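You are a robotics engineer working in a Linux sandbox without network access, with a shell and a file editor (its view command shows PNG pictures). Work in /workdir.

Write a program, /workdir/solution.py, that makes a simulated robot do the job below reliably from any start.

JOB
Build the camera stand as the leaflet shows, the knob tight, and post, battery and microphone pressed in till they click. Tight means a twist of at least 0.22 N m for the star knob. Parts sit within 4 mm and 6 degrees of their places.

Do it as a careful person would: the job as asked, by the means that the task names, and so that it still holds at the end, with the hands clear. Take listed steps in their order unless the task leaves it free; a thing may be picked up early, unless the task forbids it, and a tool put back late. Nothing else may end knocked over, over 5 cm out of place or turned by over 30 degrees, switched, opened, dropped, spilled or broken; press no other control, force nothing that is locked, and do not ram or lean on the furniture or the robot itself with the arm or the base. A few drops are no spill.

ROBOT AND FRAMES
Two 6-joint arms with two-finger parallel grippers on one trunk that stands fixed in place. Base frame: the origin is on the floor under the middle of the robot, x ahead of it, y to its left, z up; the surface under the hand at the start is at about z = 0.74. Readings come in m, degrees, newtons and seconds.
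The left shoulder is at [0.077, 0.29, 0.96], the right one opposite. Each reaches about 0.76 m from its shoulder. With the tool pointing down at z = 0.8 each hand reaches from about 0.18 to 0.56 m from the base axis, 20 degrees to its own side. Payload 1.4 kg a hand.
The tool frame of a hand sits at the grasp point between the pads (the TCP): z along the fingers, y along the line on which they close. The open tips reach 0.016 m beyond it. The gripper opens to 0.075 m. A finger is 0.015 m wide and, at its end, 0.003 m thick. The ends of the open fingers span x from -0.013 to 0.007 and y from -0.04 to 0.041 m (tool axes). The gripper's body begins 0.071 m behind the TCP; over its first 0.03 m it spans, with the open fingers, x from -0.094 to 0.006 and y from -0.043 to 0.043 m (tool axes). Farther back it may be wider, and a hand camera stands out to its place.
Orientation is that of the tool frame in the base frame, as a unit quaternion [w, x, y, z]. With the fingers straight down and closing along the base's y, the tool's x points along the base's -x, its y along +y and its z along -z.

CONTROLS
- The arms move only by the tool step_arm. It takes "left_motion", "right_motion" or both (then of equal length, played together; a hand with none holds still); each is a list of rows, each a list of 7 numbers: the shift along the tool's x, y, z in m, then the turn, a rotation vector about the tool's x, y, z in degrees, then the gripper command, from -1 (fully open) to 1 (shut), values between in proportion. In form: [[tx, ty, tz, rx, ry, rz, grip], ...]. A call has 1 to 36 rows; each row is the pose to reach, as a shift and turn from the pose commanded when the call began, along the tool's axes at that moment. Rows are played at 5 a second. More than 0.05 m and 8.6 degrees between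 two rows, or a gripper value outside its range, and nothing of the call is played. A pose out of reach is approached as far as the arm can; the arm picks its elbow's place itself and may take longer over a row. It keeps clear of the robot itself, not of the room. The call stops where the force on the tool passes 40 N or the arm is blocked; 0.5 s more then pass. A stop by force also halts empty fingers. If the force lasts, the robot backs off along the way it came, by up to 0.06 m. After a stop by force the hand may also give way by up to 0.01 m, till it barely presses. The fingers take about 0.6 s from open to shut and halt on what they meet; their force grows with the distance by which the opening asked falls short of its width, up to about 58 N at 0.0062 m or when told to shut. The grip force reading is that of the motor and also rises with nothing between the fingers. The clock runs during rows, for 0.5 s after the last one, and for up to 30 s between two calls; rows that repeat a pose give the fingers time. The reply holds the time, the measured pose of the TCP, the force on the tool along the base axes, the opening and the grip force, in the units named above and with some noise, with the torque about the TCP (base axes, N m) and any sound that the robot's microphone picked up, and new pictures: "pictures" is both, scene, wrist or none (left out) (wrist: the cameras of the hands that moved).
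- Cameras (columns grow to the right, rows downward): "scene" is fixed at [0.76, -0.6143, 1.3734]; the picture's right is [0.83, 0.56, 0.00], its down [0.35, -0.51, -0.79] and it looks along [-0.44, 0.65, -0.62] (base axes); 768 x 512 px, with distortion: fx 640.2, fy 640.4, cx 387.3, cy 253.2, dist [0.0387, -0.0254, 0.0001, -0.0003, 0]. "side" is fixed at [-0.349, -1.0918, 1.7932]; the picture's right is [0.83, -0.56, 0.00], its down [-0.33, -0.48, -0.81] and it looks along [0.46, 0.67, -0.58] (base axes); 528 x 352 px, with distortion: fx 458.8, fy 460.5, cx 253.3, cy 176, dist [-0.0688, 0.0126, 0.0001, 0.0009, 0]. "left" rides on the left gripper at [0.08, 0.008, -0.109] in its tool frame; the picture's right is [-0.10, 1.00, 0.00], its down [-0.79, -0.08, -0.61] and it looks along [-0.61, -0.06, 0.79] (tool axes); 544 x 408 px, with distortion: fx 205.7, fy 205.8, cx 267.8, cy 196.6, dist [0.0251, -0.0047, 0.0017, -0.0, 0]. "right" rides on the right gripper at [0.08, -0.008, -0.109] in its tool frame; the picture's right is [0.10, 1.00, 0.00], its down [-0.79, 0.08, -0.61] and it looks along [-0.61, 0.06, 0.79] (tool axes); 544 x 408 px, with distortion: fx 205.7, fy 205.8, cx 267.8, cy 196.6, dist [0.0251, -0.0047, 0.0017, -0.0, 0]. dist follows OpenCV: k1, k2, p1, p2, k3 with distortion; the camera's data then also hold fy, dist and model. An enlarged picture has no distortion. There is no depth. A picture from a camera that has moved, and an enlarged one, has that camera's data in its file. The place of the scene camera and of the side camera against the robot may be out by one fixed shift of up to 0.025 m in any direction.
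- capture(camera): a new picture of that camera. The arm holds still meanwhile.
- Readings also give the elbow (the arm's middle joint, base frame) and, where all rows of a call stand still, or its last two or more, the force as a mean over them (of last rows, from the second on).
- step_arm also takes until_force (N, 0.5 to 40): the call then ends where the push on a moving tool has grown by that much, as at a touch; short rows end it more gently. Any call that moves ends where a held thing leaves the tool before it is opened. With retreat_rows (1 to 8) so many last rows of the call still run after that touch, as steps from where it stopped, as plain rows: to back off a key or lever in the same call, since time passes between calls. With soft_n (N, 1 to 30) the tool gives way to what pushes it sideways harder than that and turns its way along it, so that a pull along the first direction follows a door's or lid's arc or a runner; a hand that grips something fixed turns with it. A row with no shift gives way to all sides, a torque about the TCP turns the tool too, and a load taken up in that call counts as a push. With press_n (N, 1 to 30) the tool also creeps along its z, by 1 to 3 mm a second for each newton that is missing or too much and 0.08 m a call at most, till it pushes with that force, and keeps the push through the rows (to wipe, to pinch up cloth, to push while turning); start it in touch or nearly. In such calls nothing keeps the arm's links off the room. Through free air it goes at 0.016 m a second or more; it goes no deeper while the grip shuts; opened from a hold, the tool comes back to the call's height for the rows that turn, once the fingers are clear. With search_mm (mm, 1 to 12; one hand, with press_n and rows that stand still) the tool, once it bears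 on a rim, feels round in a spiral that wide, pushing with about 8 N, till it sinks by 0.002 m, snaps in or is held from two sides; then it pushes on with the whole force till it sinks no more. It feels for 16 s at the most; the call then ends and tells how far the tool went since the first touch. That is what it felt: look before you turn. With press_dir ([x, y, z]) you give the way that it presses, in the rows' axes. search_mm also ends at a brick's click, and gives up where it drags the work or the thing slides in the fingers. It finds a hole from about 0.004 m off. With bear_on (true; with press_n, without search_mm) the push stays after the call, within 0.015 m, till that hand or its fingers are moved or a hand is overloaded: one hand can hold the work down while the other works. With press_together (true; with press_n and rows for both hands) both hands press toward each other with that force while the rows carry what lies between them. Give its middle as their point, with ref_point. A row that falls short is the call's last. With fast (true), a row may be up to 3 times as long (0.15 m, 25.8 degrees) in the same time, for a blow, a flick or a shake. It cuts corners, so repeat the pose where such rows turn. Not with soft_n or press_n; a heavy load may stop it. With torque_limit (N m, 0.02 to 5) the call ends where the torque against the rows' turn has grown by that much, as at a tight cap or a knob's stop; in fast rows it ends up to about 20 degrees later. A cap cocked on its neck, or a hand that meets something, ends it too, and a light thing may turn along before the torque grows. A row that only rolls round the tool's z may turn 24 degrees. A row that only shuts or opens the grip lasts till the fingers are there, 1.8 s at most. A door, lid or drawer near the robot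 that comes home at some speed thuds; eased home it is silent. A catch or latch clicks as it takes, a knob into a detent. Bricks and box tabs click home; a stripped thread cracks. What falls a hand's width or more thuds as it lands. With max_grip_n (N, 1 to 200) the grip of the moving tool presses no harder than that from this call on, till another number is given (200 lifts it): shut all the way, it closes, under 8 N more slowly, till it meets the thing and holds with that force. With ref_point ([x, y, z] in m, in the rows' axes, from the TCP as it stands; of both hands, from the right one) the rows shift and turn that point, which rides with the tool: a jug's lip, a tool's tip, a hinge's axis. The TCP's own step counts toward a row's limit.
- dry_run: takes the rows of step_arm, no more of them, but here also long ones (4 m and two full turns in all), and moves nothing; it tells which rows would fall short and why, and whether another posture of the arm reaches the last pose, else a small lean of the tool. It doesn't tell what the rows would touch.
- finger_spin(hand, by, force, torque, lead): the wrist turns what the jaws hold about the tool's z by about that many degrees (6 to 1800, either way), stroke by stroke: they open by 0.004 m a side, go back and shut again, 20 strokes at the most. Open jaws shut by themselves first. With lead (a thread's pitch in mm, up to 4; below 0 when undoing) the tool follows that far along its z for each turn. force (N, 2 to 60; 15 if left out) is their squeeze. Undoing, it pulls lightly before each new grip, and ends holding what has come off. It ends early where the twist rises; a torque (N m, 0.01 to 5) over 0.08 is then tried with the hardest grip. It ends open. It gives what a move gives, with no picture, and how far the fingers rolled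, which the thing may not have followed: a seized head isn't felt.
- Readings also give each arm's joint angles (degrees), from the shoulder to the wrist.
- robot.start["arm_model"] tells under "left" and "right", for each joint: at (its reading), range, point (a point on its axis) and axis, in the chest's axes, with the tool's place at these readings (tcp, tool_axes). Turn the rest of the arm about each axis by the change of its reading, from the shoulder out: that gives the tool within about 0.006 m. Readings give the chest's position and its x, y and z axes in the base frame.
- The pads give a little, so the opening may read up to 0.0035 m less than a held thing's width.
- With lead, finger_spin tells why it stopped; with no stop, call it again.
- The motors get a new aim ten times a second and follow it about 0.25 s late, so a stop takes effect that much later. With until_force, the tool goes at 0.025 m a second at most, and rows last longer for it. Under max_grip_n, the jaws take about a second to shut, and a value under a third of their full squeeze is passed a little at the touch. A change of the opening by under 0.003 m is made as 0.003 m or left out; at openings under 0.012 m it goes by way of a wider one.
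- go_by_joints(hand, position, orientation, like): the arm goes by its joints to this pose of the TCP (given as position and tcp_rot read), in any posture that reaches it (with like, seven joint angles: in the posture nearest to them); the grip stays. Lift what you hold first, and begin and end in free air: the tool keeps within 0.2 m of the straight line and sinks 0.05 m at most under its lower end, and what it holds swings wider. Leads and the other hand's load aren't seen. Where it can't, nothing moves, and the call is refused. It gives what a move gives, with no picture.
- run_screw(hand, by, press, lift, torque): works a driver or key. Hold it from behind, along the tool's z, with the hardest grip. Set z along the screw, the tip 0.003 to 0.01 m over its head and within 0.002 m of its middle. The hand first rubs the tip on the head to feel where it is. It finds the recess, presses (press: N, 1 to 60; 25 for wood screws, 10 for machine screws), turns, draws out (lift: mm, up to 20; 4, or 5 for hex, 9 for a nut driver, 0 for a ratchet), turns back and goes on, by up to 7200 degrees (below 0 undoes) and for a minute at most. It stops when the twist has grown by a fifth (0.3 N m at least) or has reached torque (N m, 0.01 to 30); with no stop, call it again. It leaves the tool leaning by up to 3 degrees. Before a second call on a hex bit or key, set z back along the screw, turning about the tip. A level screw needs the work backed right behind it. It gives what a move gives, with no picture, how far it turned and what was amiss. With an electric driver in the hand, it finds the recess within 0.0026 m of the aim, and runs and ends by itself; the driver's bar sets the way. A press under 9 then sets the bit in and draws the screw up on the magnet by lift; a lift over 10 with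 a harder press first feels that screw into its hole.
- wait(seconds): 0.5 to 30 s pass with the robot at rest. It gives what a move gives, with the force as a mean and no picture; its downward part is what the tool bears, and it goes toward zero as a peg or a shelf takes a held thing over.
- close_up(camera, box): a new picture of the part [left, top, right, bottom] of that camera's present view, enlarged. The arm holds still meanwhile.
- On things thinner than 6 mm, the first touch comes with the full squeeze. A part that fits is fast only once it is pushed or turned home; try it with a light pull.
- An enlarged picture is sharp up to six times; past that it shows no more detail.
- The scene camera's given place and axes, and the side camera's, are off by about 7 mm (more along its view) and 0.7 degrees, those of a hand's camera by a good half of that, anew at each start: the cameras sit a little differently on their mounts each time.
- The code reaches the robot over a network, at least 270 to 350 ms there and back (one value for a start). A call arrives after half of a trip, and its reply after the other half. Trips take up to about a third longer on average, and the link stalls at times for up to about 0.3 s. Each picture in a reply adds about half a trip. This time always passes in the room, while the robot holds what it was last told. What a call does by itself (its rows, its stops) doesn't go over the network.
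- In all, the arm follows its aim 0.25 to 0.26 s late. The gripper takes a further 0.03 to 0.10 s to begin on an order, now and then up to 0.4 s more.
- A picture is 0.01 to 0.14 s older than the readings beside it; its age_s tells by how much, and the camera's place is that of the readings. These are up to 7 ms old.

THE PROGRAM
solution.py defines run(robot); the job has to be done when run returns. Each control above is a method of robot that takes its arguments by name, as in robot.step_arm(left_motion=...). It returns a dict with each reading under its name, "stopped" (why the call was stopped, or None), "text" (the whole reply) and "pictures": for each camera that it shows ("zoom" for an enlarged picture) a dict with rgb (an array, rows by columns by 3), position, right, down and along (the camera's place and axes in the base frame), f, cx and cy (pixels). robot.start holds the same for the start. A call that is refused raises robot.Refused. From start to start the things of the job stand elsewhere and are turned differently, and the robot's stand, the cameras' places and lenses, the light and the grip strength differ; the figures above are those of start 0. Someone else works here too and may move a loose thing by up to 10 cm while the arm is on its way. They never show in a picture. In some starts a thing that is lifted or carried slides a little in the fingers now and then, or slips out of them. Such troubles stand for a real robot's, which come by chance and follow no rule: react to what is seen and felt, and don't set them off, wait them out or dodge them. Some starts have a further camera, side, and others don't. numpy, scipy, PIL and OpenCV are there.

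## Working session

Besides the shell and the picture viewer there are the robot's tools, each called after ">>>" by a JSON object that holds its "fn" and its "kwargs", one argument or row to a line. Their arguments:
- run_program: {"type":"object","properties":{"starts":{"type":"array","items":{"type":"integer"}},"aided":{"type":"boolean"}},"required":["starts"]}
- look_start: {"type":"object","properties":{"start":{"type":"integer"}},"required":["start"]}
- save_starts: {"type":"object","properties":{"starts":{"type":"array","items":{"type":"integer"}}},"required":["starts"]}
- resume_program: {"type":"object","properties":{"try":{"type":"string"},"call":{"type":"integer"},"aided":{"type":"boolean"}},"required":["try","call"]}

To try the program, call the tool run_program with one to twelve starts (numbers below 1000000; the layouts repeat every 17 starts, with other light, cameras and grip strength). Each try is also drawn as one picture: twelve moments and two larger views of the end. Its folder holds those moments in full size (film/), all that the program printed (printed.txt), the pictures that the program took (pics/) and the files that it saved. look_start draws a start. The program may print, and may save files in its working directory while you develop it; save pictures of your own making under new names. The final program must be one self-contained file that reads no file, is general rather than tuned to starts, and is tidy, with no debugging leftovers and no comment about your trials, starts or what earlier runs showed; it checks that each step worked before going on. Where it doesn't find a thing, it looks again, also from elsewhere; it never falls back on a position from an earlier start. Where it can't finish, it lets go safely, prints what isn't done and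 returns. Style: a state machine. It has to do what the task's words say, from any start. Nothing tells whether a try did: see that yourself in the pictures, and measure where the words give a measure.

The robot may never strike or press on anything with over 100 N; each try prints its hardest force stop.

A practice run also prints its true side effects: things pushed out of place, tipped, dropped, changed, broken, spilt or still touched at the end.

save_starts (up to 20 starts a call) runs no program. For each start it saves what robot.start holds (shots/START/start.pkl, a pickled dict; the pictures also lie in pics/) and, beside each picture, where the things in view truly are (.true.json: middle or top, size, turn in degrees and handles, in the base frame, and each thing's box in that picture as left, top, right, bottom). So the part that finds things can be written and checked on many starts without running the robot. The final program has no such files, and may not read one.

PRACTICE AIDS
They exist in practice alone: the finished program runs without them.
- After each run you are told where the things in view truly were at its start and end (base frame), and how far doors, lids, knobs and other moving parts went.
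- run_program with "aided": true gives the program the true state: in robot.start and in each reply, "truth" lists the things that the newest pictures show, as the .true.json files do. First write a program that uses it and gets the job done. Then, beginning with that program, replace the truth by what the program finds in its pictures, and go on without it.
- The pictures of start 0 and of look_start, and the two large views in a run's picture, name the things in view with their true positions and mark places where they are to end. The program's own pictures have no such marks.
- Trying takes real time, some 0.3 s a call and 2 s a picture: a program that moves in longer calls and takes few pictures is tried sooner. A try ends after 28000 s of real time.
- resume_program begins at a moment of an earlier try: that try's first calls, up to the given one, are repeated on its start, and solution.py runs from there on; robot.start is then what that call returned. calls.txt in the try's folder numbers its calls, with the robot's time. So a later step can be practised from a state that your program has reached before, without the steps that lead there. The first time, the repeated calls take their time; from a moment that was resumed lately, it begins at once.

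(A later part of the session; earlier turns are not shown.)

View /workdir/view/v.png

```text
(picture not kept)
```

```bash
cd /workdir/dev; sed -n 290,392p src/g_plan.py; sed -n 110,235p src/c_*.py
```

```text
    PAD = np.array([(x, 0, z) for x in range(-6, 7, 3) for z in range(0, 16, 3)]) * MM

    def __init__(self, part):
        self.part, found = part, []
        for (place, line, width, cost), sign, (depth, drawback) in product(part.grips, (-1, 1), GRIP_DEPTHS):
            y = sign * line
            for pitch in np.arange(48) * 7.5 * DEG:
                z = rot(y * pitch) @ -Z
                x = np.cross(y, z)
                G = pose(np.array([x, y, z]).T, place - depth * z + (12 * MM - depth) / 3 * x)
                if (any((rest @ S @ G)[2, 2] < -0.2 for rest in part.rests for S in part.likenesses[:8])
                        and self.fits(G, width)):
                    total = cost + drawback + self.snugness(G, width)
                    found += [np.r_[(S @ G).ravel(), width, total] for S in part.likenesses]
        found = np.array(found)
        found = found[np.unique(np.round(found[:, :16], 4) + 0.0, axis=0, return_index=True)[1]]
        self.poses, self.widths, self.costs = found[:, :16].reshape(-1, 4, 4), found[:, 16], found[:, 17]
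        self.steepest = 0.6 if len(part.turns) > 12 else 0.2

    def gap(self, G, balls):
        return (self.part.shape.distance(apply(G, balls[:, :3])) - balls[:, 3]).min()

    def fits(self, G, width):
        """Whether the hand has room round the part itself."""
        return self.gap(G, np.vstack([finger_points(width + 2 * MM), HAND_BALLS + [0, 0, 0, 2 * MM]])) > -MM

    def snugness(self, G, width):
        """The drawback of fingers that come close to another piece of the part, or of pads that barely bear."""
        wide = self.gap(G, finger_points(width + SPARE_OPENING))
        shut = self.gap(G @ shift(-3 * MM, 0, 3 * MM), finger_points(width + 2 * MM))
        return 0.4 * max(3 - wide / MM, 0) + 0.8 * max(-shut / MM, 0) + 4 * max(0.25 - self.purchase(G, width), 0)

    def purchase(self, G, width):
        """The share of the pads that bears on the part."""
        pads = (apply(G, self.PAD + sign * (width / 2 - 3.4 * MM) * Y) for sign in (-1, 1))
        return min((self.part.shape.distance(pad) < 0).mean() for pad in pads)

    def add(self, G, width, cost):
        self.poses = np.concatenate([self.poses, [G]])
        self.widths, self.costs = np.append(self.widths, width), np.append(self.costs, cost)

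    def suit(self, T):
        """Which of them come from above and keep the hand off the floor, for the part at this pose."""
        tools = T @ self.poses
        tips = np.array([(7, 0, 15, 1), (-5, 0, 15, 1), (-17, 0, 0, 1)]) * [MM, MM, MM, 1]
        slope = np.abs(tools[:, 2, 1])
        lowest = (tools[:, 2] @ tips.T).min(1) - slope * (self.widths / 2 + 5 * MM)
        floor = max(TABLE, apply(T, self.part.shape.corners)[:, 2].min() - MM)
        body = (tools[:, 2, :3] @ HAND_BALLS[:, :3].T - HAND_BALLS[:, 3]).min(1) + tools[:, 2, 3]
        return ((tools[:, 2, 2] < -0.2) & (slope < self.steepest) & (lowest > floor + 0.8 * MM)
                & (body > TABLE + 3 * MM))


class Plan:
    """One carry of a part: by which hand, how held, and where to (a likeness of its seat, or a spot on the table).

    A small part may be taken askew by a turn about the upright; it comes round as the fingers close.
    """

    def __init__(self, side, grasp, width, cost, skew, likeness, spot):
        self.side, self.grasp, self.width, self.cost, self.skew = side, grasp, width, cost, skew
        self.likeness, self.spot = likeness, spot

    def pick(self, here):
        return askew(here @ self.grasp, self.skew)

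    def opening(self, here):
        return opening_for(self.width, here @ self.grasp, self.skew)


def askew(tools, skew):
    turned = tools.copy()
    turned[..., :3, :3] = rz(skew) @ tools[..., :3, :3]
    return turned


def opening_for(width, tool, skew=0.0):
    """How wide to come at a part; less so where one finger is nearer to the table than the other."""
    spare = SPARE_OPENING if abs(tool[2, 1]) < 0.2 else SPARE_OPENING / 2
    return min(width / np.cos(skew) + spare + 0.02 * abs(np.tan(skew)), FULL_OPENING)


class Planner:
    """Chooses hands and grasps, with stops on the table where one grasp cannot serve from pick to seat."""

    def __init__(self, belief):
        self.belief = belief
        self.ground, self.grasps, self.failed = Ground(), {}, []

    def room(self, side, seated=(), alone=False):
        """The room for an arm; alone, the other arm is taken to be as far out of the way as it goes."""
        return Room(self.belief, self.ground, side, seated, PERCHES[other(side)][-1] if alone else None)

    def lift_for(self, name):
        """How far a part has to rise to come well free of what it stands in."""
        parent = self.belief.parent[name]
        return LIFT + (0 if parent is None or parent in SIDE else 50 * MM if parent == "block" else PARTS[name].clear)

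    def spots(self, name, rest, rooms):
        """Poses on free, known table for a part in this resting pose, each with a drawback for close neighbours."""
        part, free = PARTS[name], self.ground.free()
        skin = apply(rest, part.skin[::len(part.skin) // 40 + 1])
        places = [np.array([x, y, TABLE]) for x in np.arange(0.25, 0.6, 0.03) for y in np.arange(-0.33, 0.34, 0.035)]
    """A thing of the kit. Lengths are given in mm and kept in m.

    tint: red over green and blue over green, then the least and most brightness, as logarithms against the table.
    ups: which of its directions point up when it rests on the table; the first is how it is laid out.
    turns, flips: its shape looks the same after 1/turns of a turn about z, and (flips) upside down.
    grips: (place, line of closing, width, drawback); a drawback of 3 or more serves only to fetch the part.
    host, seat: what it is mounted on, and where. It meets its close fit `tight` above the seat, and is free
    of the host `clear` above it. play: how it may sit in its seat (sideways, in height, leaning, turned).
    mark: (middle, half width, half height) of a face with print or a display.
    accent: some points of another colour, and its tint.
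    """

    def __init__(self, shape, tint, mass=0.0, ups=(Z,), turns=1, flips=False, grips=(), host=None, seat=(0, 0, 0),
                 tight=0.0, clear=0.0, play=(0.3, 0.4, 1.5, 1.0), clicks=False, mark=None, accent=None):
        self.shape, self.tint, self.mass, self.host, self.clicks = shape, tint, mass, host, clicks
        self.stands_out = np.hypot(*tint[:2]) > 0.2 or tint[3] < -0.3
        self.seat, self.tight, self.clear = shift(*np.array(seat) * MM), tight * MM, clear * MM
        self.play = spread(play[0], play[0], play[1], play[2], play[2], play[3])
        self.mark = None if mark is None else np.array(mark, float) * MM
        self.accent = accent and (np.array(accent[0]) * MM, accent[1])
        self.turns = [pose(rz(2 * np.pi * k / turns)) for k in range(turns)]
        self.flip = shift(*shape.middle) @ pose(rx(np.pi)) @ shift(*-shape.middle)
        self.likenesses = self.turns + [self.flip @ S for S in self.turns] * flips
        self.goals = [S for S in self.likenesses if mark is None or norm(apply(S, self.mark[0]) - self.mark[0]) < MM]
        self.grips = [(np.array(at) * MM, np.array(line, float), width * MM, cost) for at, line, width, cost in grips]
        self.rests = [self.resting(up) for up in ups]
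        self.stops = self.rests + [self.rests[0] @ self.flip] * (flips and mark is not None)
        self.skin = self.surface_points()

    def resting(self, up):
        """Its pose on a table at height 0 with this direction up, and its centre of mass over the origin."""
        R = Rotation.align_vectors([Z, X], [unit(up), np.cross(Y + 0.01 * Z, up)], [1, 1e-6])[0].as_matrix()
        T = pose(R, -R @ self.shape.centre)
        return shift(z=-apply(T, self.shape.corners)[:, 2].min()) @ T

    def laid(self, rest, T):
        """A resting pose, turned and shifted on its floor to be nearest to the pose T."""
        rest = pose(rz(yaw_of(T @ inv(rest)))) @ rest
        rest[:2, 3] += (apply(T, self.shape.centre) - apply(rest, self.shape.centre))[:2]
        return rest

    def dropped(self, T, floor):
        """Where it rests if it falls straight down from the pose T."""
        rest = max((rest @ S for rest in self.rests for S in self.likenesses), key=lambda S: S[2, :3] @ T[2, :3])
        return self.laid(shift(z=floor) @ rest, T)

    def tumbled(self, T):
        """The resting poses on the same spot as T that differ from it by quarter turns, and may look much like it."""
        place = np.r_[apply(T, self.shape.centre)[:2], apply(T, self.shape.corners)[:, 2].min()]
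        level_axis = T[:3, np.argmin(np.abs(T[2, :3]))]
        return [pose(rz(np.arctan2(level_axis[1], level_axis[0]) + turn), place) @ rest
                for rest in self.rests for turn in np.arange(0, self.period(rest) - 0.01, np.pi / 2)]

    def period(self, rest):
        """The turn about the upright after which it looks the same in this resting pose."""
        return 2 * np.pi / (len(self.turns) if abs(rest[2, 2]) > 0.9 else 1)

    def surface_points(self):
        """Points on its edges and through its body, some 7 mm apart."""
        low, high = self.shape.corners.min(0), self.shape.corners.max(0)
        grid = np.stack(np.meshgrid(*[np.arange(a + 3 * MM, b, 9 * MM) for a, b in zip(low, high)]), -1).reshape(-1, 3)
        points = np.vstack([self.shape.corners, self.shape.point, grid[self.shape.distance(grid) < 0]])
        return points[np.unique(np.floor(points / (7 * MM)), axis=0, return_index=True)[1]]


BAR_GRIPS = [((0, 0, 11), Y, 30, 0), ((0, 0, 15), Y, 30, 0.2), ((29, 0, 6), Y, 16, 0.4), ((50, 0, 6), Y, 16, 1.0),
             ((0, 0, 17), X, 30, 1.0), ((0, 0, 19), X, 30, 1.3)]
RING_GRIPS = [(110 * X + 36 * rz(a)[:, 0] + 6 * Z, rz(a)[:, 0], 18, 3) for a in np.arange(-6, 7) * np.pi / 8]
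TRAY_GRIPS = [((110, 0, 10), Y, 56, 3), ((110, 0, 15), X, 66, 4)]
PARTS = {
    "plate": Part(plate_shape(), (-0.04, 0.06, -3.0, -0.45)),
    "block": Part(block_shape(), (0.19, -0.27, -1.4, 0.3)),
    "post": Part(
        post_shape(), (-0.02, 0.03, -1.2, 0.4), 0.12, (X, Z), turns=4,
        host="plate", seat=(-75, 0, 12), tight=28, clear=28, play=(0.15, 0.3, 0.2, 0.7), clicks=True,
        grips=[((0, 0, 125), Y, 16, 0), ((0, 0, 150), Y, 16, 0.3), ((0, 0, 80), Y, 24, 0.2)]),
    "lamp": Part(
        lamp_shape(), (-0.01, 0.02, -0.4, 1.0), 0.06, (Z, (-0.06, 0, -1)),
        host="post", seat=(0, 0, 100), tight=66, clear=80,
        grips=BAR_GRIPS + RING_GRIPS),
    "spacer": Part(
        spacer_shape(), (0.17, -0.85, -1.8, 0.3), 0.02, (Z, X), turns=4, flips=True,
        host="post", seat=(0, 0, 120), tight=46, clear=60,
        grips=[((0, 0, 14), Y, 28, 0), ((0, 0, 19), Y, 28, 0.15)]),
    "arm": Part(
        arm_shape(), (-0.25, 0.35, -2.5, -0.3), 0.05, (Z, (-0.02, 0, -1), (0.14, 1, 0), (0.14, -1, 0)),
        host="post", seat=(0, 0, 148), tight=18, clear=32,
        grips=BAR_GRIPS + TRAY_GRIPS),
    "knob": Part(
        knob_shape(), (0.82, -0.04, -2.0, 0.0), 0.02, (Z, (0, 1, 0.43), (0, 1, -0.12), -Z), turns=6,
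        host="post", seat=(0, 0, 168), tight=12, clear=12, play=(0.3, 8, 0.7, 90),
        grips=[((0, 0, 20), Y, 38.5, 0), ((0, 0, 20), X, 40, 3), ((0, 0, 6), X, 23, 3)]),
    "camera": Part(
        camera_shape(), (-0.03, 0.07, -2.2, 0.1), 0.12, (Z, X, Y, -Z), turns=2,
        host="arm", seat=(110.5, 0, -19), tight=15, clear=37, play=(0.7, 0.6, 0.7, 1.3),
        grips=[((0, 0, 55), Y, 46, 0), ((0, 0, 55), X, 56, 0.1)],
        mark=((0, -23, 47.5), (23, 0, 0), (0, 0, 21))),
    "battery": Part(
        battery_shape(), (-0.38, -0.16, -1.9, 0.0), 0.05, (Z, X, Y), turns=2, flips=True,
        host="camera", seat=(0, 0, 73), tight=7, clear=7, clicks=True,
        grips=[((0, 0, z), *across, (z - 13) / 15) for z in (13, 15.5, 18) for across in ((Y, 32), (X, 42))]
        + [((14, 0, 14.5), Y, 32, 0.9), ((0, 10, 14.5), X, 42, 0.9)],
        mark=((0, 0, 20), (17, 0, 0), (0, 12, 0))),
    "microphone": Part(
        microphone_shape(), (-0.02, 0.04, -3.0, -0.45), 0.03, ((1, 0, 0.075),), turns=24,
        host="plate", seat=(78, 50, 13.5), tight=18, clear=18, play=(0.3, 1, 1, 90), clicks=True,
        grips=[((0, 0, 40), Y, 16, 0), ((0, 0, 48), Y, 16, 0.1), ((0, 0, 78), Y, 25, 0.6)],
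        accent=([(0, 0, 4), (0, 0, 8), (0, 0, 12), (0, 0, 15)], (0.22, -0.57, -1.9, 0.6))),
}
TABLE_TINT = (0.0, 0.0, -0.75, 1.5)
STEPS = ["post", "lamp", "spacer", "arm", "knob", "camera", "battery", "microphone"]
POST_IN_BLOCK, PLATE_TOP = shift(0, 32.5 * MM, 8 * MM), 12 * MM


# ------------------------------------------------------- the robot's own shape

FULL_OPENING = 0.075
# A finger's sections: z, back and front x, thickness at the back and at the front.
FINGER = [(15, -6, 7, 2.5, 2.7), (0, -17.3, 7, 3, 5.5), (-12, -25, 7, 3, 7.6), (-48, -56, 7.2, 4, 22.5),
          (-69, -94, 7.2, 6, 27)]


def add_finger(s, sign, gap):
    def at(x, y, z):
        return x, sign * (y + gap), z
    s.edge(at(7, 0.3, 13.6), at(7, 1.9, 13.6), X, Z - 0.9 * X, count=8)
```

```bash
cd /workdir/dev; cat src/h_hands.py src/i_arms.py; cat x_117.py; sed -n 235,290p src/c_*.py
```

```text
# ------------------------------------------------------------------- hands

STIFFNESS = np.array([80.0, 80.0, 80.0, 10.0, 10.0, 10.0])
FRICTION = np.radians([0.2, 0.55, 0.3, 0.4, 0.35, 0.35])
RELUCTANCE = np.array([0.65, 1.8, 1.0, 0.35, 0.5, 0.8])
ROW_SHIFT, ROW_TURN, MOST_LEAD = 0.044, 7.5 * DEG, 10 * DEG
FEELING_FORCE = 2.2


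class Mishap(Exception):
    """A move that did not go as planned."""


class Stop(Mishap):
    """A move that the robot ended early."""


def read_joints(reply, side):
    """The joint readings, made finer by the reading of the tool's position."""
    q = np.radians(np.delete(reply[side + "_joint angles"], 2))
    J = jacobian(side, q)[:3]
    miss = reply[side + "_position"] - tool_pose(side, q)[:3, 3]
    return q + J.T @ np.linalg.solve(J @ J.T + 0.02 * np.eye(3), miss)


def timed(side, path, pace):
    """A path's postures at each row, at a share of the full speed and easing in and out."""
    fine = [path[0]]
    for q in path[1:]:
        count = int(route_length(side, fine[-1], q) / 0.012) + 1
        fine += list(fine[-1] + (q - fine[-1]) * np.arange(1, count + 1)[:, None] / count)
    tools = [tool_pose(side, q) for q in fine]
    way = np.cumsum([0] + [max(norm(B[:3, 3] - A[:3, 3]) / ROW_SHIFT, angle_of(inv(A) @ B) / ROW_TURN, 1e-6)
                           for A, B in zip(tools, tools[1:])]) / pace
    count = int(np.ceil(way[-1])) + 2
    speeds = np.minimum(np.minimum(np.arange(count) + 1, count - np.arange(count)) / 3, 1)
    marks = np.cumsum(speeds) / speeds.sum() * way[-1]
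    return np.array([np.interp(marks, way, joint) for joint in np.transpose(fine)]).T


def dying_sway(side, q, count):
    """Rows of a sway of each joint by more than its friction, in the directions that move the tool least."""
    sways = FRICTION * list(product([1], *[(1, -1)] * 5))
    quiet = sways[np.argmin(np.linalg.norm(sways @ jacobian(side, q)[:3].T * [1, 1, 1.5], axis=1))]
    sizes = np.r_[np.full(count - 11, 2.8), np.linspace(2.8, 0.8, 10), 0]
    return (sizes * (-1) ** np.arange(count))[:, None] * quiet


class Hands:
    """Moves the soft arms. An arm's aim leads its joints by friction, by its load and by the push that is wanted."""

    def __init__(self, robot, belief):
        self.robot, self.belief, self.sounds = robot, belief, ""
        self.openings, self.forces, self.torques, self.aims, self.leans = {}, {}, {}, {}, {}
        self.grips, self.masses, self.widths = (dict.fromkeys(SIDE, value) for value in (-1.0, 0.0, 0.0))
        for side in SIDE:
            self.aims[side], self.leans[side] = read_joints(robot.start, side), np.zeros(6)
            belief.add_arm(side, self.aims[side])
        self.note(robot.start)

    def note(self, reply):
        TRACE["t"] = reply["time_s"]  #dev
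        TRACE["truth"] = reply.get("truth")  #dev
        TRACE["reply"] = reply  #dev
        self.sounds += "".join(line for line in reply["text"].splitlines() if line.startswith("heard"))
        for side in SIDE:
            self.belief.note_joints(side, read_joints(reply, side))
            self.openings[side] = reply[side + "_grip_width"]
            self.forces[side] = np.array(reply.get(side + "_mean force", reply[side + "_ft_force"]))
            self.torques[side] = np.array(reply[side + "_ft_torque"])

    def pause(self):
        reply = self.robot.wait(seconds=0.6)
        self.note(reply)
        return reply

    def reset_aim(self, side):
        """A stop leaves the aim at a pose that is not told; a move by joints to the present pose makes it known."""
        reply = self.pause()
        self.aims[side] = self.belief.joints[side]
        position, orientation, like = ([float(v) for v in reply[side + key]]
                                       for key in ("_position", "_tcp_rot", "_joint angles"))
        with suppress(self.robot.Refused):
            self.note(self.robot.go_by_joints(hand=side, position=position, orientation=orientation, like=like))

    def play(self, side, postures, **options):
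        """Aims at these postures, one a row."""
        postures = list(postures)
        while postures:
            back, rows = inv(tool_pose(side, self.aims[side])), []
            for q in postures[:36]:
                step = untwist(back @ tool_pose(side, q))
                if norm(step[3:]) > 150 * DEG:
                    break
                rows.append([*step[:3].tolist(), *np.degrees(step[3:]).tolist(), self.grips[side]])
            before = self.belief.joints[side]  #dev
            reply = self.robot.step_arm(**{side + "_motion": rows}, pictures="none", **options)
            self.note(reply)
            self.aims[side], postures = postures[len(rows) - 1], postures[len(rows):]
            trace_move(self, side, before, len(rows), reply)  #dev
            if reply["stopped"] or "out of reach" in reply["text"]:
                self.reset_aim(side)
                raise Stop(reply["stopped"] or "out of reach")
            if self.has_lost(side):
                raise Mishap("the part slipped out")

    def has_lost(self, side):
        return self.openings[side] < self.widths[side] / 2

    def heard(self, *sounds):
        return any(sound in self.sounds for sound in sounds)

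    def push_lead(self, side, q, force, point=None):
        """How far the aim has to lead the joints to push with this force, at the tool or at another point."""
        lever = np.zeros(3) if point is None else point - self.belief.where(side)[:3, 3]
        return jacobian(side, q).T @ np.r_[force, np.cross(lever, force)] / STIFFNESS

    def steady_lead(self, side, q):
        return self.leans[side] + self.push_lead(side, q, 9.81 * self.masses[side] * Z)

    def move(self, side, path, pace=1.0, rock=False, force=np.zeros(3), **options):
        """Takes the joints through these postures, easing in and out; pace is a share of the full speed.

        Friction is made up for by a lead in the way that each joint goes, or more finely (rock) by a sway
        of the aim that dies away at the end.
        """
        start = self.belief.joints[side]
        postures = timed(side, [start] + list(path), pace)
        if rock:
            postures = np.vstack([postures, postures[[-1] * 11]])
            leads = dying_sway(side, postures[-1], len(postures))
        else:
            leads = [np.zeros(6)]
            for change in np.diff(np.vstack([start, postures]), axis=0):
                leads.append(np.clip(leads[-1] + RELUCTANCE * change, -FRICTION, FRICTION))
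            leads = leads[1:]
        aims = [q + lead + self.steady_lead(side, q) + self.push_lead(side, q, force)
                for q, lead in zip(postures, leads)]
        self.play(side, self.bridge(side, aims[0]) + aims + aims[-1:] * (1 if rock else 2), **options)

    def bridge(self, side, q, pace=0.9):
        """Rows that lead from the present aim to just before this one."""
        aim = self.aims[side]
        D = inv(tool_pose(side, aim)) @ tool_pose(side, q)
        count = int(max(norm(D[:3, 3]) / ROW_SHIFT, angle_of(D) / ROW_TURN) / pace) + 1
        return [aim + (q - aim) * k / count for k in range(1, count)]

    def joints(self, side, T):
        """The readings at which the tool truly has this pose."""
        q = joints_for(side, inv(self.belief.mounting(side)) @ T)
        q = q - self.belief.joint_error(side, q)
        if joint_room(q) <= min(0, joint_room(self.belief.joints[side]) - DEG / 2):
            raise Mishap("out of reach")
        return q

    def line(self, side, T, pace=0.25, **options):
        """Takes the tool straight to this pose."""
        here = self.belief.where(side)
        count = int(norm(T[:3, 3] - here[:3, 3]) / 0.01 + angle_of(inv(here) @ T) / (5 * DEG)) + 1
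        self.move(side, [self.joints(side, blend(here, T, k / count)) for k in range(1, count + 1)], pace, **options)

    def settle(self, side, T, pace=0.15):
        """Comes finely to a pose in free air. What then remains is a steady error, and is partly learnt."""
        self.line(side, T, pace, rock=True)
        error = self.joints(side, T) - self.belief.joints[side]
        if np.abs(error).max() < DEG:
            self.leans[side] += 0.25 * error

    def feel(self, side, T, point, least, most):
        """At the tool pose T, leans lightly on a point of the held part and draws it round in a level spiral."""
        q = self.joints(side, T)
        J = jacobian(side, q)
        J = J[:3] + np.cross(J[3:].T, point - self.belief.where(side)[:3, 3]).T
        easiest = (J / STIFFNESS).T @ np.linalg.inv(J / STIFFNESS @ J.T)
        radii = np.r_[0, least / 2, np.linspace(least, most, 22), most * np.array([0.7, 0.4, 0.2]), np.zeros(6)]
        sways = dying_sway(side, q, len(radii))
        aim = q + self.steady_lead(side, q) + self.push_lead(side, q, -FEELING_FORCE * Z, point)
        self.play(side, self.bridge(side, aim, 0.1) + [aim + easiest @ (radius * rz(k * np.pi / 4)[:, 0]) + sway
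                                                       for k, (radius, sway) in enumerate(zip(radii, sways))])

    def relax(self, side):
        """Takes all push off what the hand touches."""
        q = self.belief.joints[side]
        aim = q + self.steady_lead(side, q)
        self.play(side, self.bridge(side, aim, 0.3) + [aim] * 2)

    def press(self, side, point, force):
        """One stroke that leans down on a point of the held part with up to this force, and eases off again."""
        q = self.belief.joints[side]
        rest, lead = q + self.steady_lead(side, q), self.push_lead(side, q, -Z, point)
        force = min(force, MOST_LEAD / np.abs(lead[:3]).max())
        rise = list(np.linspace(2, force, int(force / 2.5)))
        forces = rise + [force] * 3 + rise[::-1] + [2]
        aims = [np.clip(rest + f * lead, JOINT_LOW + DEG, JOINT_HIGH - DEG) for f in forces]
        self.play(side, self.bridge(side, aims[0], 0.5) + aims)

    def set_opening(self, side, opening):
        """Opens or shuts the fingers on the spot; an opening of 0 grips."""
        self.grips[side] = float(np.clip(1 - 2 * opening / FULL_OPENING, -1, 1))
        self.masses[side] = self.widths[side] = 0.0
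        with suppress(Stop):
            self.play(side, [self.aims[side]] * 2)


# ---------------------------------------------------- travelling and searching

class Arms:
    """Takes the arms from place to place, round the things that the belief knows of."""

    # The kinds of way, in the order in which they are tried: ease, effort, pace, and whether inland.
    EMPTY = ((1.0, 60, 0.9, False),)
    LOADED = ((1.0, 60, 0.6, True), (0.7, 100, 0.45, True), (1.0, 60, 0.6, False))
    NARROW = ((TIGHT, 120, 0.3, False), (TIGHT, 500, 0.3, False))

    def __init__(self, hands, planner):
        self.hands, self.planner, self.belief = hands, planner, hands.belief

    def held(self, side):
        return next((name for name in PARTS if name in self.belief and self.belief.parent[name] == side), None)

    def travel(self, side, goal, make_room=True):
        """Goes to a posture by a roomy way, else slowly by a tight one. A load stays over the table if it can."""
        name, start = self.held(side), self.belief.joints[side]
        load = name and apply(self.belief.value[name], PARTS[name].skin)
        for ease, effort, pace, inland in (self.LOADED if name else self.EMPTY) + self.NARROW:
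            room = self.planner.room(side)
            path = room.route(start, goal, self.hands.openings[side], load, ease, effort, inland)
            trace("route", side, ease, effort, path and len(path), inland, why_ends(room, self.hands.openings[side], load) if path is None else "")  #dev
            if path:
                return self.hands.move(side, path, pace)
            if effort == 120 and make_room:
                self.perch(other(side), -1)
        raise Mishap("no free way")

    def perch(self, side, which=0):
        if norm(PERCHES[side][which] - self.belief.joints[side]) > 4 * DEG:
            self.travel(side, PERCHES[side][which], False)

    def park(self):
        """Perches the empty hands, first the one that is farther out."""
        for side in sorted(SIDE, key=lambda s: -route_length(s, PERCHES[s][0], self.belief.joints[s])):
            if not self.held(side):
                with suppress(Mishap, self.hands.robot.Refused):
                    self.perch(side)

    def make_way(self, side, tools, watched):
        """Perches the other arm clear of these tool poses, and of the scene camera's view of some points."""
        belief, mate = self.belief, other(side)
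        postures = [q for q in self.planner.room(side).joints(np.array(tools)) if joint_room(q) > 0]
        postures += [(a + b) / 2 for a, b in zip(postures, postures[1:])] + [belief.joints[side]]
        working = np.vstack([arm_balls(belief, side, q)[::2] for q in postures])
        eye = belief.where("scene")[:3, 3]
        rays = [np.c_[p + np.linspace(0.05, 0.8, 25)[:, None] * (eye - p), np.full(25, 0.02)] for p in watched]

        def drawback(k):
            balls = arm_balls(belief, mate, PERCHES[mate][k])
            return (0.1 * k + 0.15 * (norm(PERCHES[mate][k] - belief.joints[mate]) > 4 * DEG)
                    + 60 * max(0, 0.07 - gap_between(balls, working))
                    + sum(gap_between(balls, ray) < 0 for ray in rays))

        which = min(range(len(PERCHES[mate])), key=drawback)
        if norm(PERCHES[mate][which] - belief.joints[mate]) > 4 * DEG:
            self.travel(mate, PERCHES[mate][which])

    def open_to(self, side, opening):
        """Sets the opening of an empty hand, at a place where its fingers have room for that."""
        if self.planner.room(side).gaps(self.belief.joints[side], opening)[0] < 3 * MM:
            self.perch(side)
        self.hands.set_opening(side, opening)

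    def back_off(self, side):
        """Draws an empty hand back along its fingers."""
        here = self.belief.where(side)
        self.hands.line(side, self.planner.room(side).way_out(here, self.hands.openings[side]), 0.4)


class Finder:
    """Seeks parts whose place is not known, with all cameras and from more and more places."""

    LOOKOUTS = [np.array([x, y, TABLE]) for x, y in ((0.45, 0), (0.3, 0.2), (0.3, -0.2), (0.55, 0.22), (0.55, -0.22))]

    def __init__(self, sight, arms):
        self.sight, self.arms, self.belief, self.planner = sight, arms, sight.belief, arms.planner

    def views(self, cameras):
        return {camera: self.sight.overview(camera) for camera in cameras}

    def gather(self, views, names, fallen=False, near=None, strict=False):
        """Seeks these parts in the pictures."""
        sight = self.sight
        for name, camera in product(names, ("scene", "left", "right", "side")):
            if camera not in views or name in self.belief:
                continue
            if name == "post" and (("block" in self.belief and self.find_post(camera)) or not fallen):
                continue
            laid_out = name not in self.belief.value
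            if sight.seek(views[camera], name, fallen, near, strict):
                self.planner.ground.note_parts([sight.corners(name)], laid_out)
                for view in views.values() if name in ("plate", "block") else ():
                    sight.follow(view, name)

    def find_post(self, camera):
        """Seeks the post in its block, whose two ends look much alike."""
        belief, sight = self.belief, self.sight
        for _ in range(2):
            belief.put("post", "block", POST_IN_BLOCK, spread(1.5, 1.5, 1, 1.5, 1.5, 4))
            if sight.look(camera, ["post"], widen=0)["post"]:
                return True
            belief.forget("post")
            belief.relabel("block", pose(rz(np.pi)))
        return False

    def note_ground(self, views):
        for view in views.values():
            flat = Overhead(view, self.belief.where(view.frame), self.sight.blockers(view.frame))
            self.planner.ground.bare |= flat.layer(0, TABLE_TINT)[0, flat.RIM:-flat.RIM, flat.RIM:-flat.RIM] > 0.6

    def survey(self, pictures):
        """Finds the kit, first from where the hands begin and then from their perches."""
        views = {camera: self.sight.develop(camera, picture, True) for camera, picture in pictures.items()}
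        for side in SIDE:
            self.sight.calibrate(views[side])
        self.gather(views, list(PARTS), strict=True)
        self.note_ground(views)
        for side in SIDE:
            self.arms.hands.move(side, PERCHES[side][:1], 0.8)
        views = self.views(self.sight.frames)
        for side in SIDE:
            self.sight.calibrate(views[side])
        self.gather(views, list(PARTS))
        self.note_ground(views)

    def review(self):
        """Seeks the loose parts that no longer lie where they did."""
        view = self.sight.overview("scene")
        for name in self.sight.known():
            if (self.belief.parent[name] is None and self.sight.misses(view, name)
                    and self.sight.confirm(name, self.sight.frames) is False):
                trace("gone", name)  #dev
                self.belief.forget(name)
                self.search(name)

    def lookouts(self, targets, normals=(Z,)):
        """Takes a free hand to where it sees each target in turn, from the side of each normal, and names the hand."""
        for turned, target, normal in product((0.0, 0.9, -0.9), targets, normals):
            for side in sorted(SIDE, key=lambda s: norm(shoulder(s) - target)):
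                room = self.planner.room(side)
                q = next(room.viewpoints(target, self.arms.hands.openings[side], turned, normal), None)
                if q is not None and not self.arms.held(side):
                    self.arms.travel(side, q)
                    yield side
                    break

    def make_out(self, name):
        """Makes sure which way the marked face of a part looks: from where the cameras are, then from near by."""
        sight, T = self.sight, self.belief.where(name)
        normal = T[:3, :3] @ unit(np.cross(*PARTS[name].mark[1:]))
        cameras = (camera for group in (sight.frames, self.lookouts([sight.corners(name).mean(0)], (normal, -normal)))
                   for camera in group)
        while sight.marks[name] < SURE_MARK and (camera := next(cameras, None)):
            sight.read_mark(camera, name)
        sight.marks[name] = SURE_MARK

    def search(self, name, fallen=False):
        """Seeks a part round its last known place, and then everywhere."""
        belief, wanted = self.belief, ["block"] * (name == "post") + [name]
        last = None
        if name in belief.value:
            last = np.r_[apply(belief.where(name), PARTS[name].shape.centre)[:2], TABLE]
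        if name == "post" and "block" in belief and self.sight.confirm("block", self.sight.frames) is False:
            belief.forget("block")

        def found_by(cameras, widely=True):
            views = self.views(cameras)
            for any_pose, near in [(fallen, last)] * (last is not None) + [(False, None), (True, None)] * widely:
                if name not in belief:
                    self.gather(views, wanted, any_pose, near)
            return name in belief

        if last is not None and found_by(["scene"], False):
            return True
        self.arms.park()
        return found_by(self.sight.frames) or any(
            found_by([side]) for side in self.lookouts([last] * (last is not None) + self.LOOKOUTS))


def exp_resume(b):
    """Takes up the state of another try at the same start."""
    h, belief = b.hands, b.belief
    h.note(b.robot.start)
    for side in SIDE:
        h.grips[side] = float(np.clip(1 - 2 * h.openings[side] / FULL_OPENING, -1, 1))
        h.masses[side] = h.widths[side] = 0.0
        h.reset_aim(side)
    belief.loosen("plate", spread(3, 3, 0, 0, 0, 2))
    belief.forget("battery")
    b.side = "right"
    b.finder.search("battery", True)
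    return b.next_step
Builder.exp_resume = exp_resume
    s.edge(at(7, 0.3, 13.6), at(7, 1.9, 13.6), X, Z - 0.9 * X, count=8)
    s.edge(at(6.7, 3, 14), at(6.8, 7.6, -12.1), X, sign * Y - X, count=25)
    s.edge(at(6.8, 7.6, -12.1), at(7.2, 23.3, -50.5), X, sign * Y - X, count=30)
    back = [at(-6.7, 0, 12), at(-17.3, 0, 0), at(-30, 0, -20), at(-44, 0, -40)]
    for a, b in zip(back, back[1:]):
        s.edge(a, b, -sign * Y, -X, count=12)
    for pair in zip(FINGER, FINGER[1:]):
        s.solid([at(x, y, z) for z, x0, x1, y0, y1 in pair for x, y in ((x1, 0), (x1, y1), (x0, 0), (x0, y0))])
    return s


def hand_shape():
    s = Shape()
    s.block((-94, 10), (-48, 48), (-101, -66))
    s.rod(-44, 0, 34, -215, -101)
    s.block((-96, -70), (-20, 20), (-128, -101))
    return s.done()


def rod_shape(radius, length):
    s = Shape()
    s.rod(0, 0, radius, -radius / 2, length + radius / 2)
    return s.done()


def finger_balls():
    """Balls (x, y, z, radius) that fill a shut finger on the +y side."""
    levels, balls = np.array(FINGER[::-1]), []
    for z in (14.5, 10, 5, 0, -6, -13, -21, -30, -40, -51, -62):
        x0, x1, y0, y1 = (np.interp(z, levels[:, 0], levels[:, k]) for k in range(1, 5))
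        for t in np.linspace(0, 1, int((x1 - x0) / (5 + y1 / 3)) + 2):
            radius = (y0 + t * (y1 - y0)) / 2
            balls.append((x0 + radius + t * (x1 - x0 - 2 * radius), radius, z, radius))
    return np.array(balls) * MM


OPEN_FINGERS = add_finger(add_finger(Shape(), -1, 37.5), 1, 37.5).done()
FINGERS = {sign: add_finger(Shape(), sign, 0).done() for sign in (-1, 1)}
HAND, LINK, WRIST, STALK = hand_shape(), rod_shape(38, 260), rod_shape(48, 74), rod_shape(16, 105)
FINGER_BALLS = finger_balls()
HAND_BALLS = np.array([(x, y, -85, 16) for x in (-80, -55, -30, -8) for y in (-32, 0, 32)]
                      + [(x, y, z, 6) for x, z in ((-89, -58), (-75, -58), (-89, -76), (-45, -76), (1, -76))
                         for y in (-40, -20, 0, 20, 40)]
                      + [(-44, 0, z, 32) for z in (-112, -140, -168, -195)] + [(-82, 0, -112, 20)]
                      + [(x, 0, -113, 10) for x in (5, 25, 45, 62)] + [(87, y, -117, 17) for y in (-9, 9)]) * MM
```

```bash
cd /workdir/dev; grep -n "def downward" -A10 src/*.py; grep -n "def distance" -A14 src/c_*.py; grep -n "def block_shape" -A14 src/c_*.py;  grep -n "def microphone_shape" -A14 src/c_*.py; grep -n "def plate_shape" -A16 src/c_*.py; sed -n 1,110p src/e_belief.py | grep -n "def \|lost" ; grep -n "def forget" -A14 src/e_belief.py; grep -n "def put" -A16 src/e_belief.py
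```

```text
src/a_math.py:179:def downward(position, heading=0.0, tilt=0.0):
src/a_math.py-180-    """A tool pose whose fingers point down and lean by tilt toward heading; the camera is behind."""
src/a_math.py-181-    return pose(rz(heading) @ ry(-tilt) @ np.diag([-1.0, 1, -1]), position)
18:def block_shape():
19-    s = Shape(3)
20-    s.frame(0, 32.5, (52, 65), (28, 28), 0, 34, ends=(1,))
21-    s.box(0, -32.5, 52, 65, 0, 28, ends=(1,))
22-    s.outline(rectangle(0, 0, 52, 130), 0, 1, 1.0, ends=(0,))
23-    s.outline(rectangle(0, -32.5, 8.8, 8.8)[::-1], 27, 28, 0.3, ends=(1,))
24-    return s.done()
25-
26-
27-def post_shape():
28-    s = Shape()
29-    s.box(0, 0, 24, 24, 0, 100)
30-    s.box(0, 0, 16, 16, 100, 166)
31-    s.step = 1
32-    s.turned(0, 0, [(3.8, 166), (3.8, 177.5), (2, 180)], (0, 2))
101:def microphone_shape():
102-    s = Shape(1.5)
103-    s.turned(0, 0, [(1.2, 0), (3, 1.5), (3, 18)], (0,))
104-    s.turned(0, 0, [(7.9, 18), (7.9, 62.5), (6, 66)], (0,))
105-    s.turned(0, 0, [(7.5, 66), (12.7, 71.5), (12.7, 84), (11, 93), (5, 98)], (0, 4), (1, 2, 3))
106-    return s.done()
107-
108-
109-class Part:
110-    """A thing of the kit. Lengths are given in mm and kept in m.
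111-
112-    tint: red over green and blue over green, then the least and most brightness, as logarithms against the table.
113-    ups: which of its directions point up when it rests on the table; the first is how it is laid out.
114-    turns, flips: its shape looks the same after 1/turns of a turn about z, and (flips) upside down.
115-    grips: (place, line of closing, width, drawback); a drawback of 3 or more serves only to fetch the part.
5:def plate_shape():
6-    s = Shape(3)
7-    s.box(0, 0, 200, 140, 0, 12, 3.0)
8-    grid = rectangle(23, -12, 85.3, 85.3)
9-    for k in range(4):
10-        s.edge((*grid[k], 12.2), (*grid[k - 1], 12.2), Z, Z)
11-    s.step = 1.5
12-    s.frame(-75, 0, (38, 38), (24.8, 24.8), 12, 40, 0.5)
13-    s.rod(78, 50, 11, 12, 31.5)
14-    s.circle(78, 50, 3.2, 31.5, (-1, 0), (0, 1))
15-    return s.done()
16-
17-
18-def block_shape():
19-    s = Shape(3)
20-    s.frame(0, 32.5, (52, 65), (28, 28), 0, 34, ends=(1,))
21-    s.box(0, -32.5, 52, 65, 0, 28, ends=(1,))
10:def gravity_torques(side, q):
21:def about(T, point, covariance):
34:    def __init__(self):
37:        self.joints, self.play, self.lost, self.sightings = {}, {}, set(), []
39:    def __contains__(self, name):
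40:        return name in self.value and name not in self.lost and self.root(name) not in self.lost
42:    def put(self, name, parent, value, covariance):
50:        self.lost.discard(name)
53:    def add_arm(self, side, q):
60:    def snapshot(self):
63:    def restore(self, snapshot):
66:    def forget(self, name):
67:        """Marks a part as lost; its last pose stays as a hint."""
69:        self.lost.add(name)
71:    def loosen(self, name, covariance):
74:    def reconsider(self, name, covariance):
81:    def note_joints(self, side, q):
93:    def joint_error(self, side, q):
97:    def mounting(self, side):
100:    def where(self, name):
108:    def slope(self, name):
66:    def forget(self, name):
67-        """Marks a part as lost; its last pose stays as a hint."""
68-        self.attach(name, None)
69-        self.lost.add(name)
70-
71-    def loosen(self, name, covariance):
72-        self.covariance[self.slot[name], self.slot[name]] += covariance
73-
74-    def reconsider(self, name, covariance):
75-        """Allows that a frame has shifted unseen; what was clearly seen of it since the last move still holds."""
76-        self.loosen(name, covariance)
77-        for eye, thing, *measurement in self.sightings:
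78-            if name in (thing, self.root(thing)):
79-                self.observe(eye, thing, *measurement)
80-
42:    def put(self, name, parent, value, covariance):
43-        if name not in self.slot:
44-            self.slot[name] = slice(len(self.covariance), len(self.covariance) + len(covariance))
45-            self.covariance = np.pad(self.covariance, (0, len(covariance)))
46-        at = self.slot[name]
47-        self.covariance[at], self.covariance[:, at] = 0, 0
48-        self.covariance[at, at] = covariance
49-        self.value[name], self.parent[name] = value, parent
50-        self.lost.discard(name)
51-        self.sightings = []
52-
53-    def add_arm(self, side, q):
54-        self.put(side + " base", None, shift(*shoulder(side)), spread(8, 4, 3, 0.5, 0.6, 0.3))
55-        errors = np.radians([0] * 6 + [0, 0.06, -0.04, 0.3, 0.3, 0] + [0] * 6)
56-        sigmas = np.r_[np.radians([0.8, 0.9, 1.1, 2.6, 1.6, 2.6, 0, 0.06, 0.15, 0.4, 0.7, 0.5]), WANDER]
57-        self.put(side, side + " base", errors, np.diag(sigmas ** 2))
58-        self.joints[side], self.play[side] = q, 0.0
```

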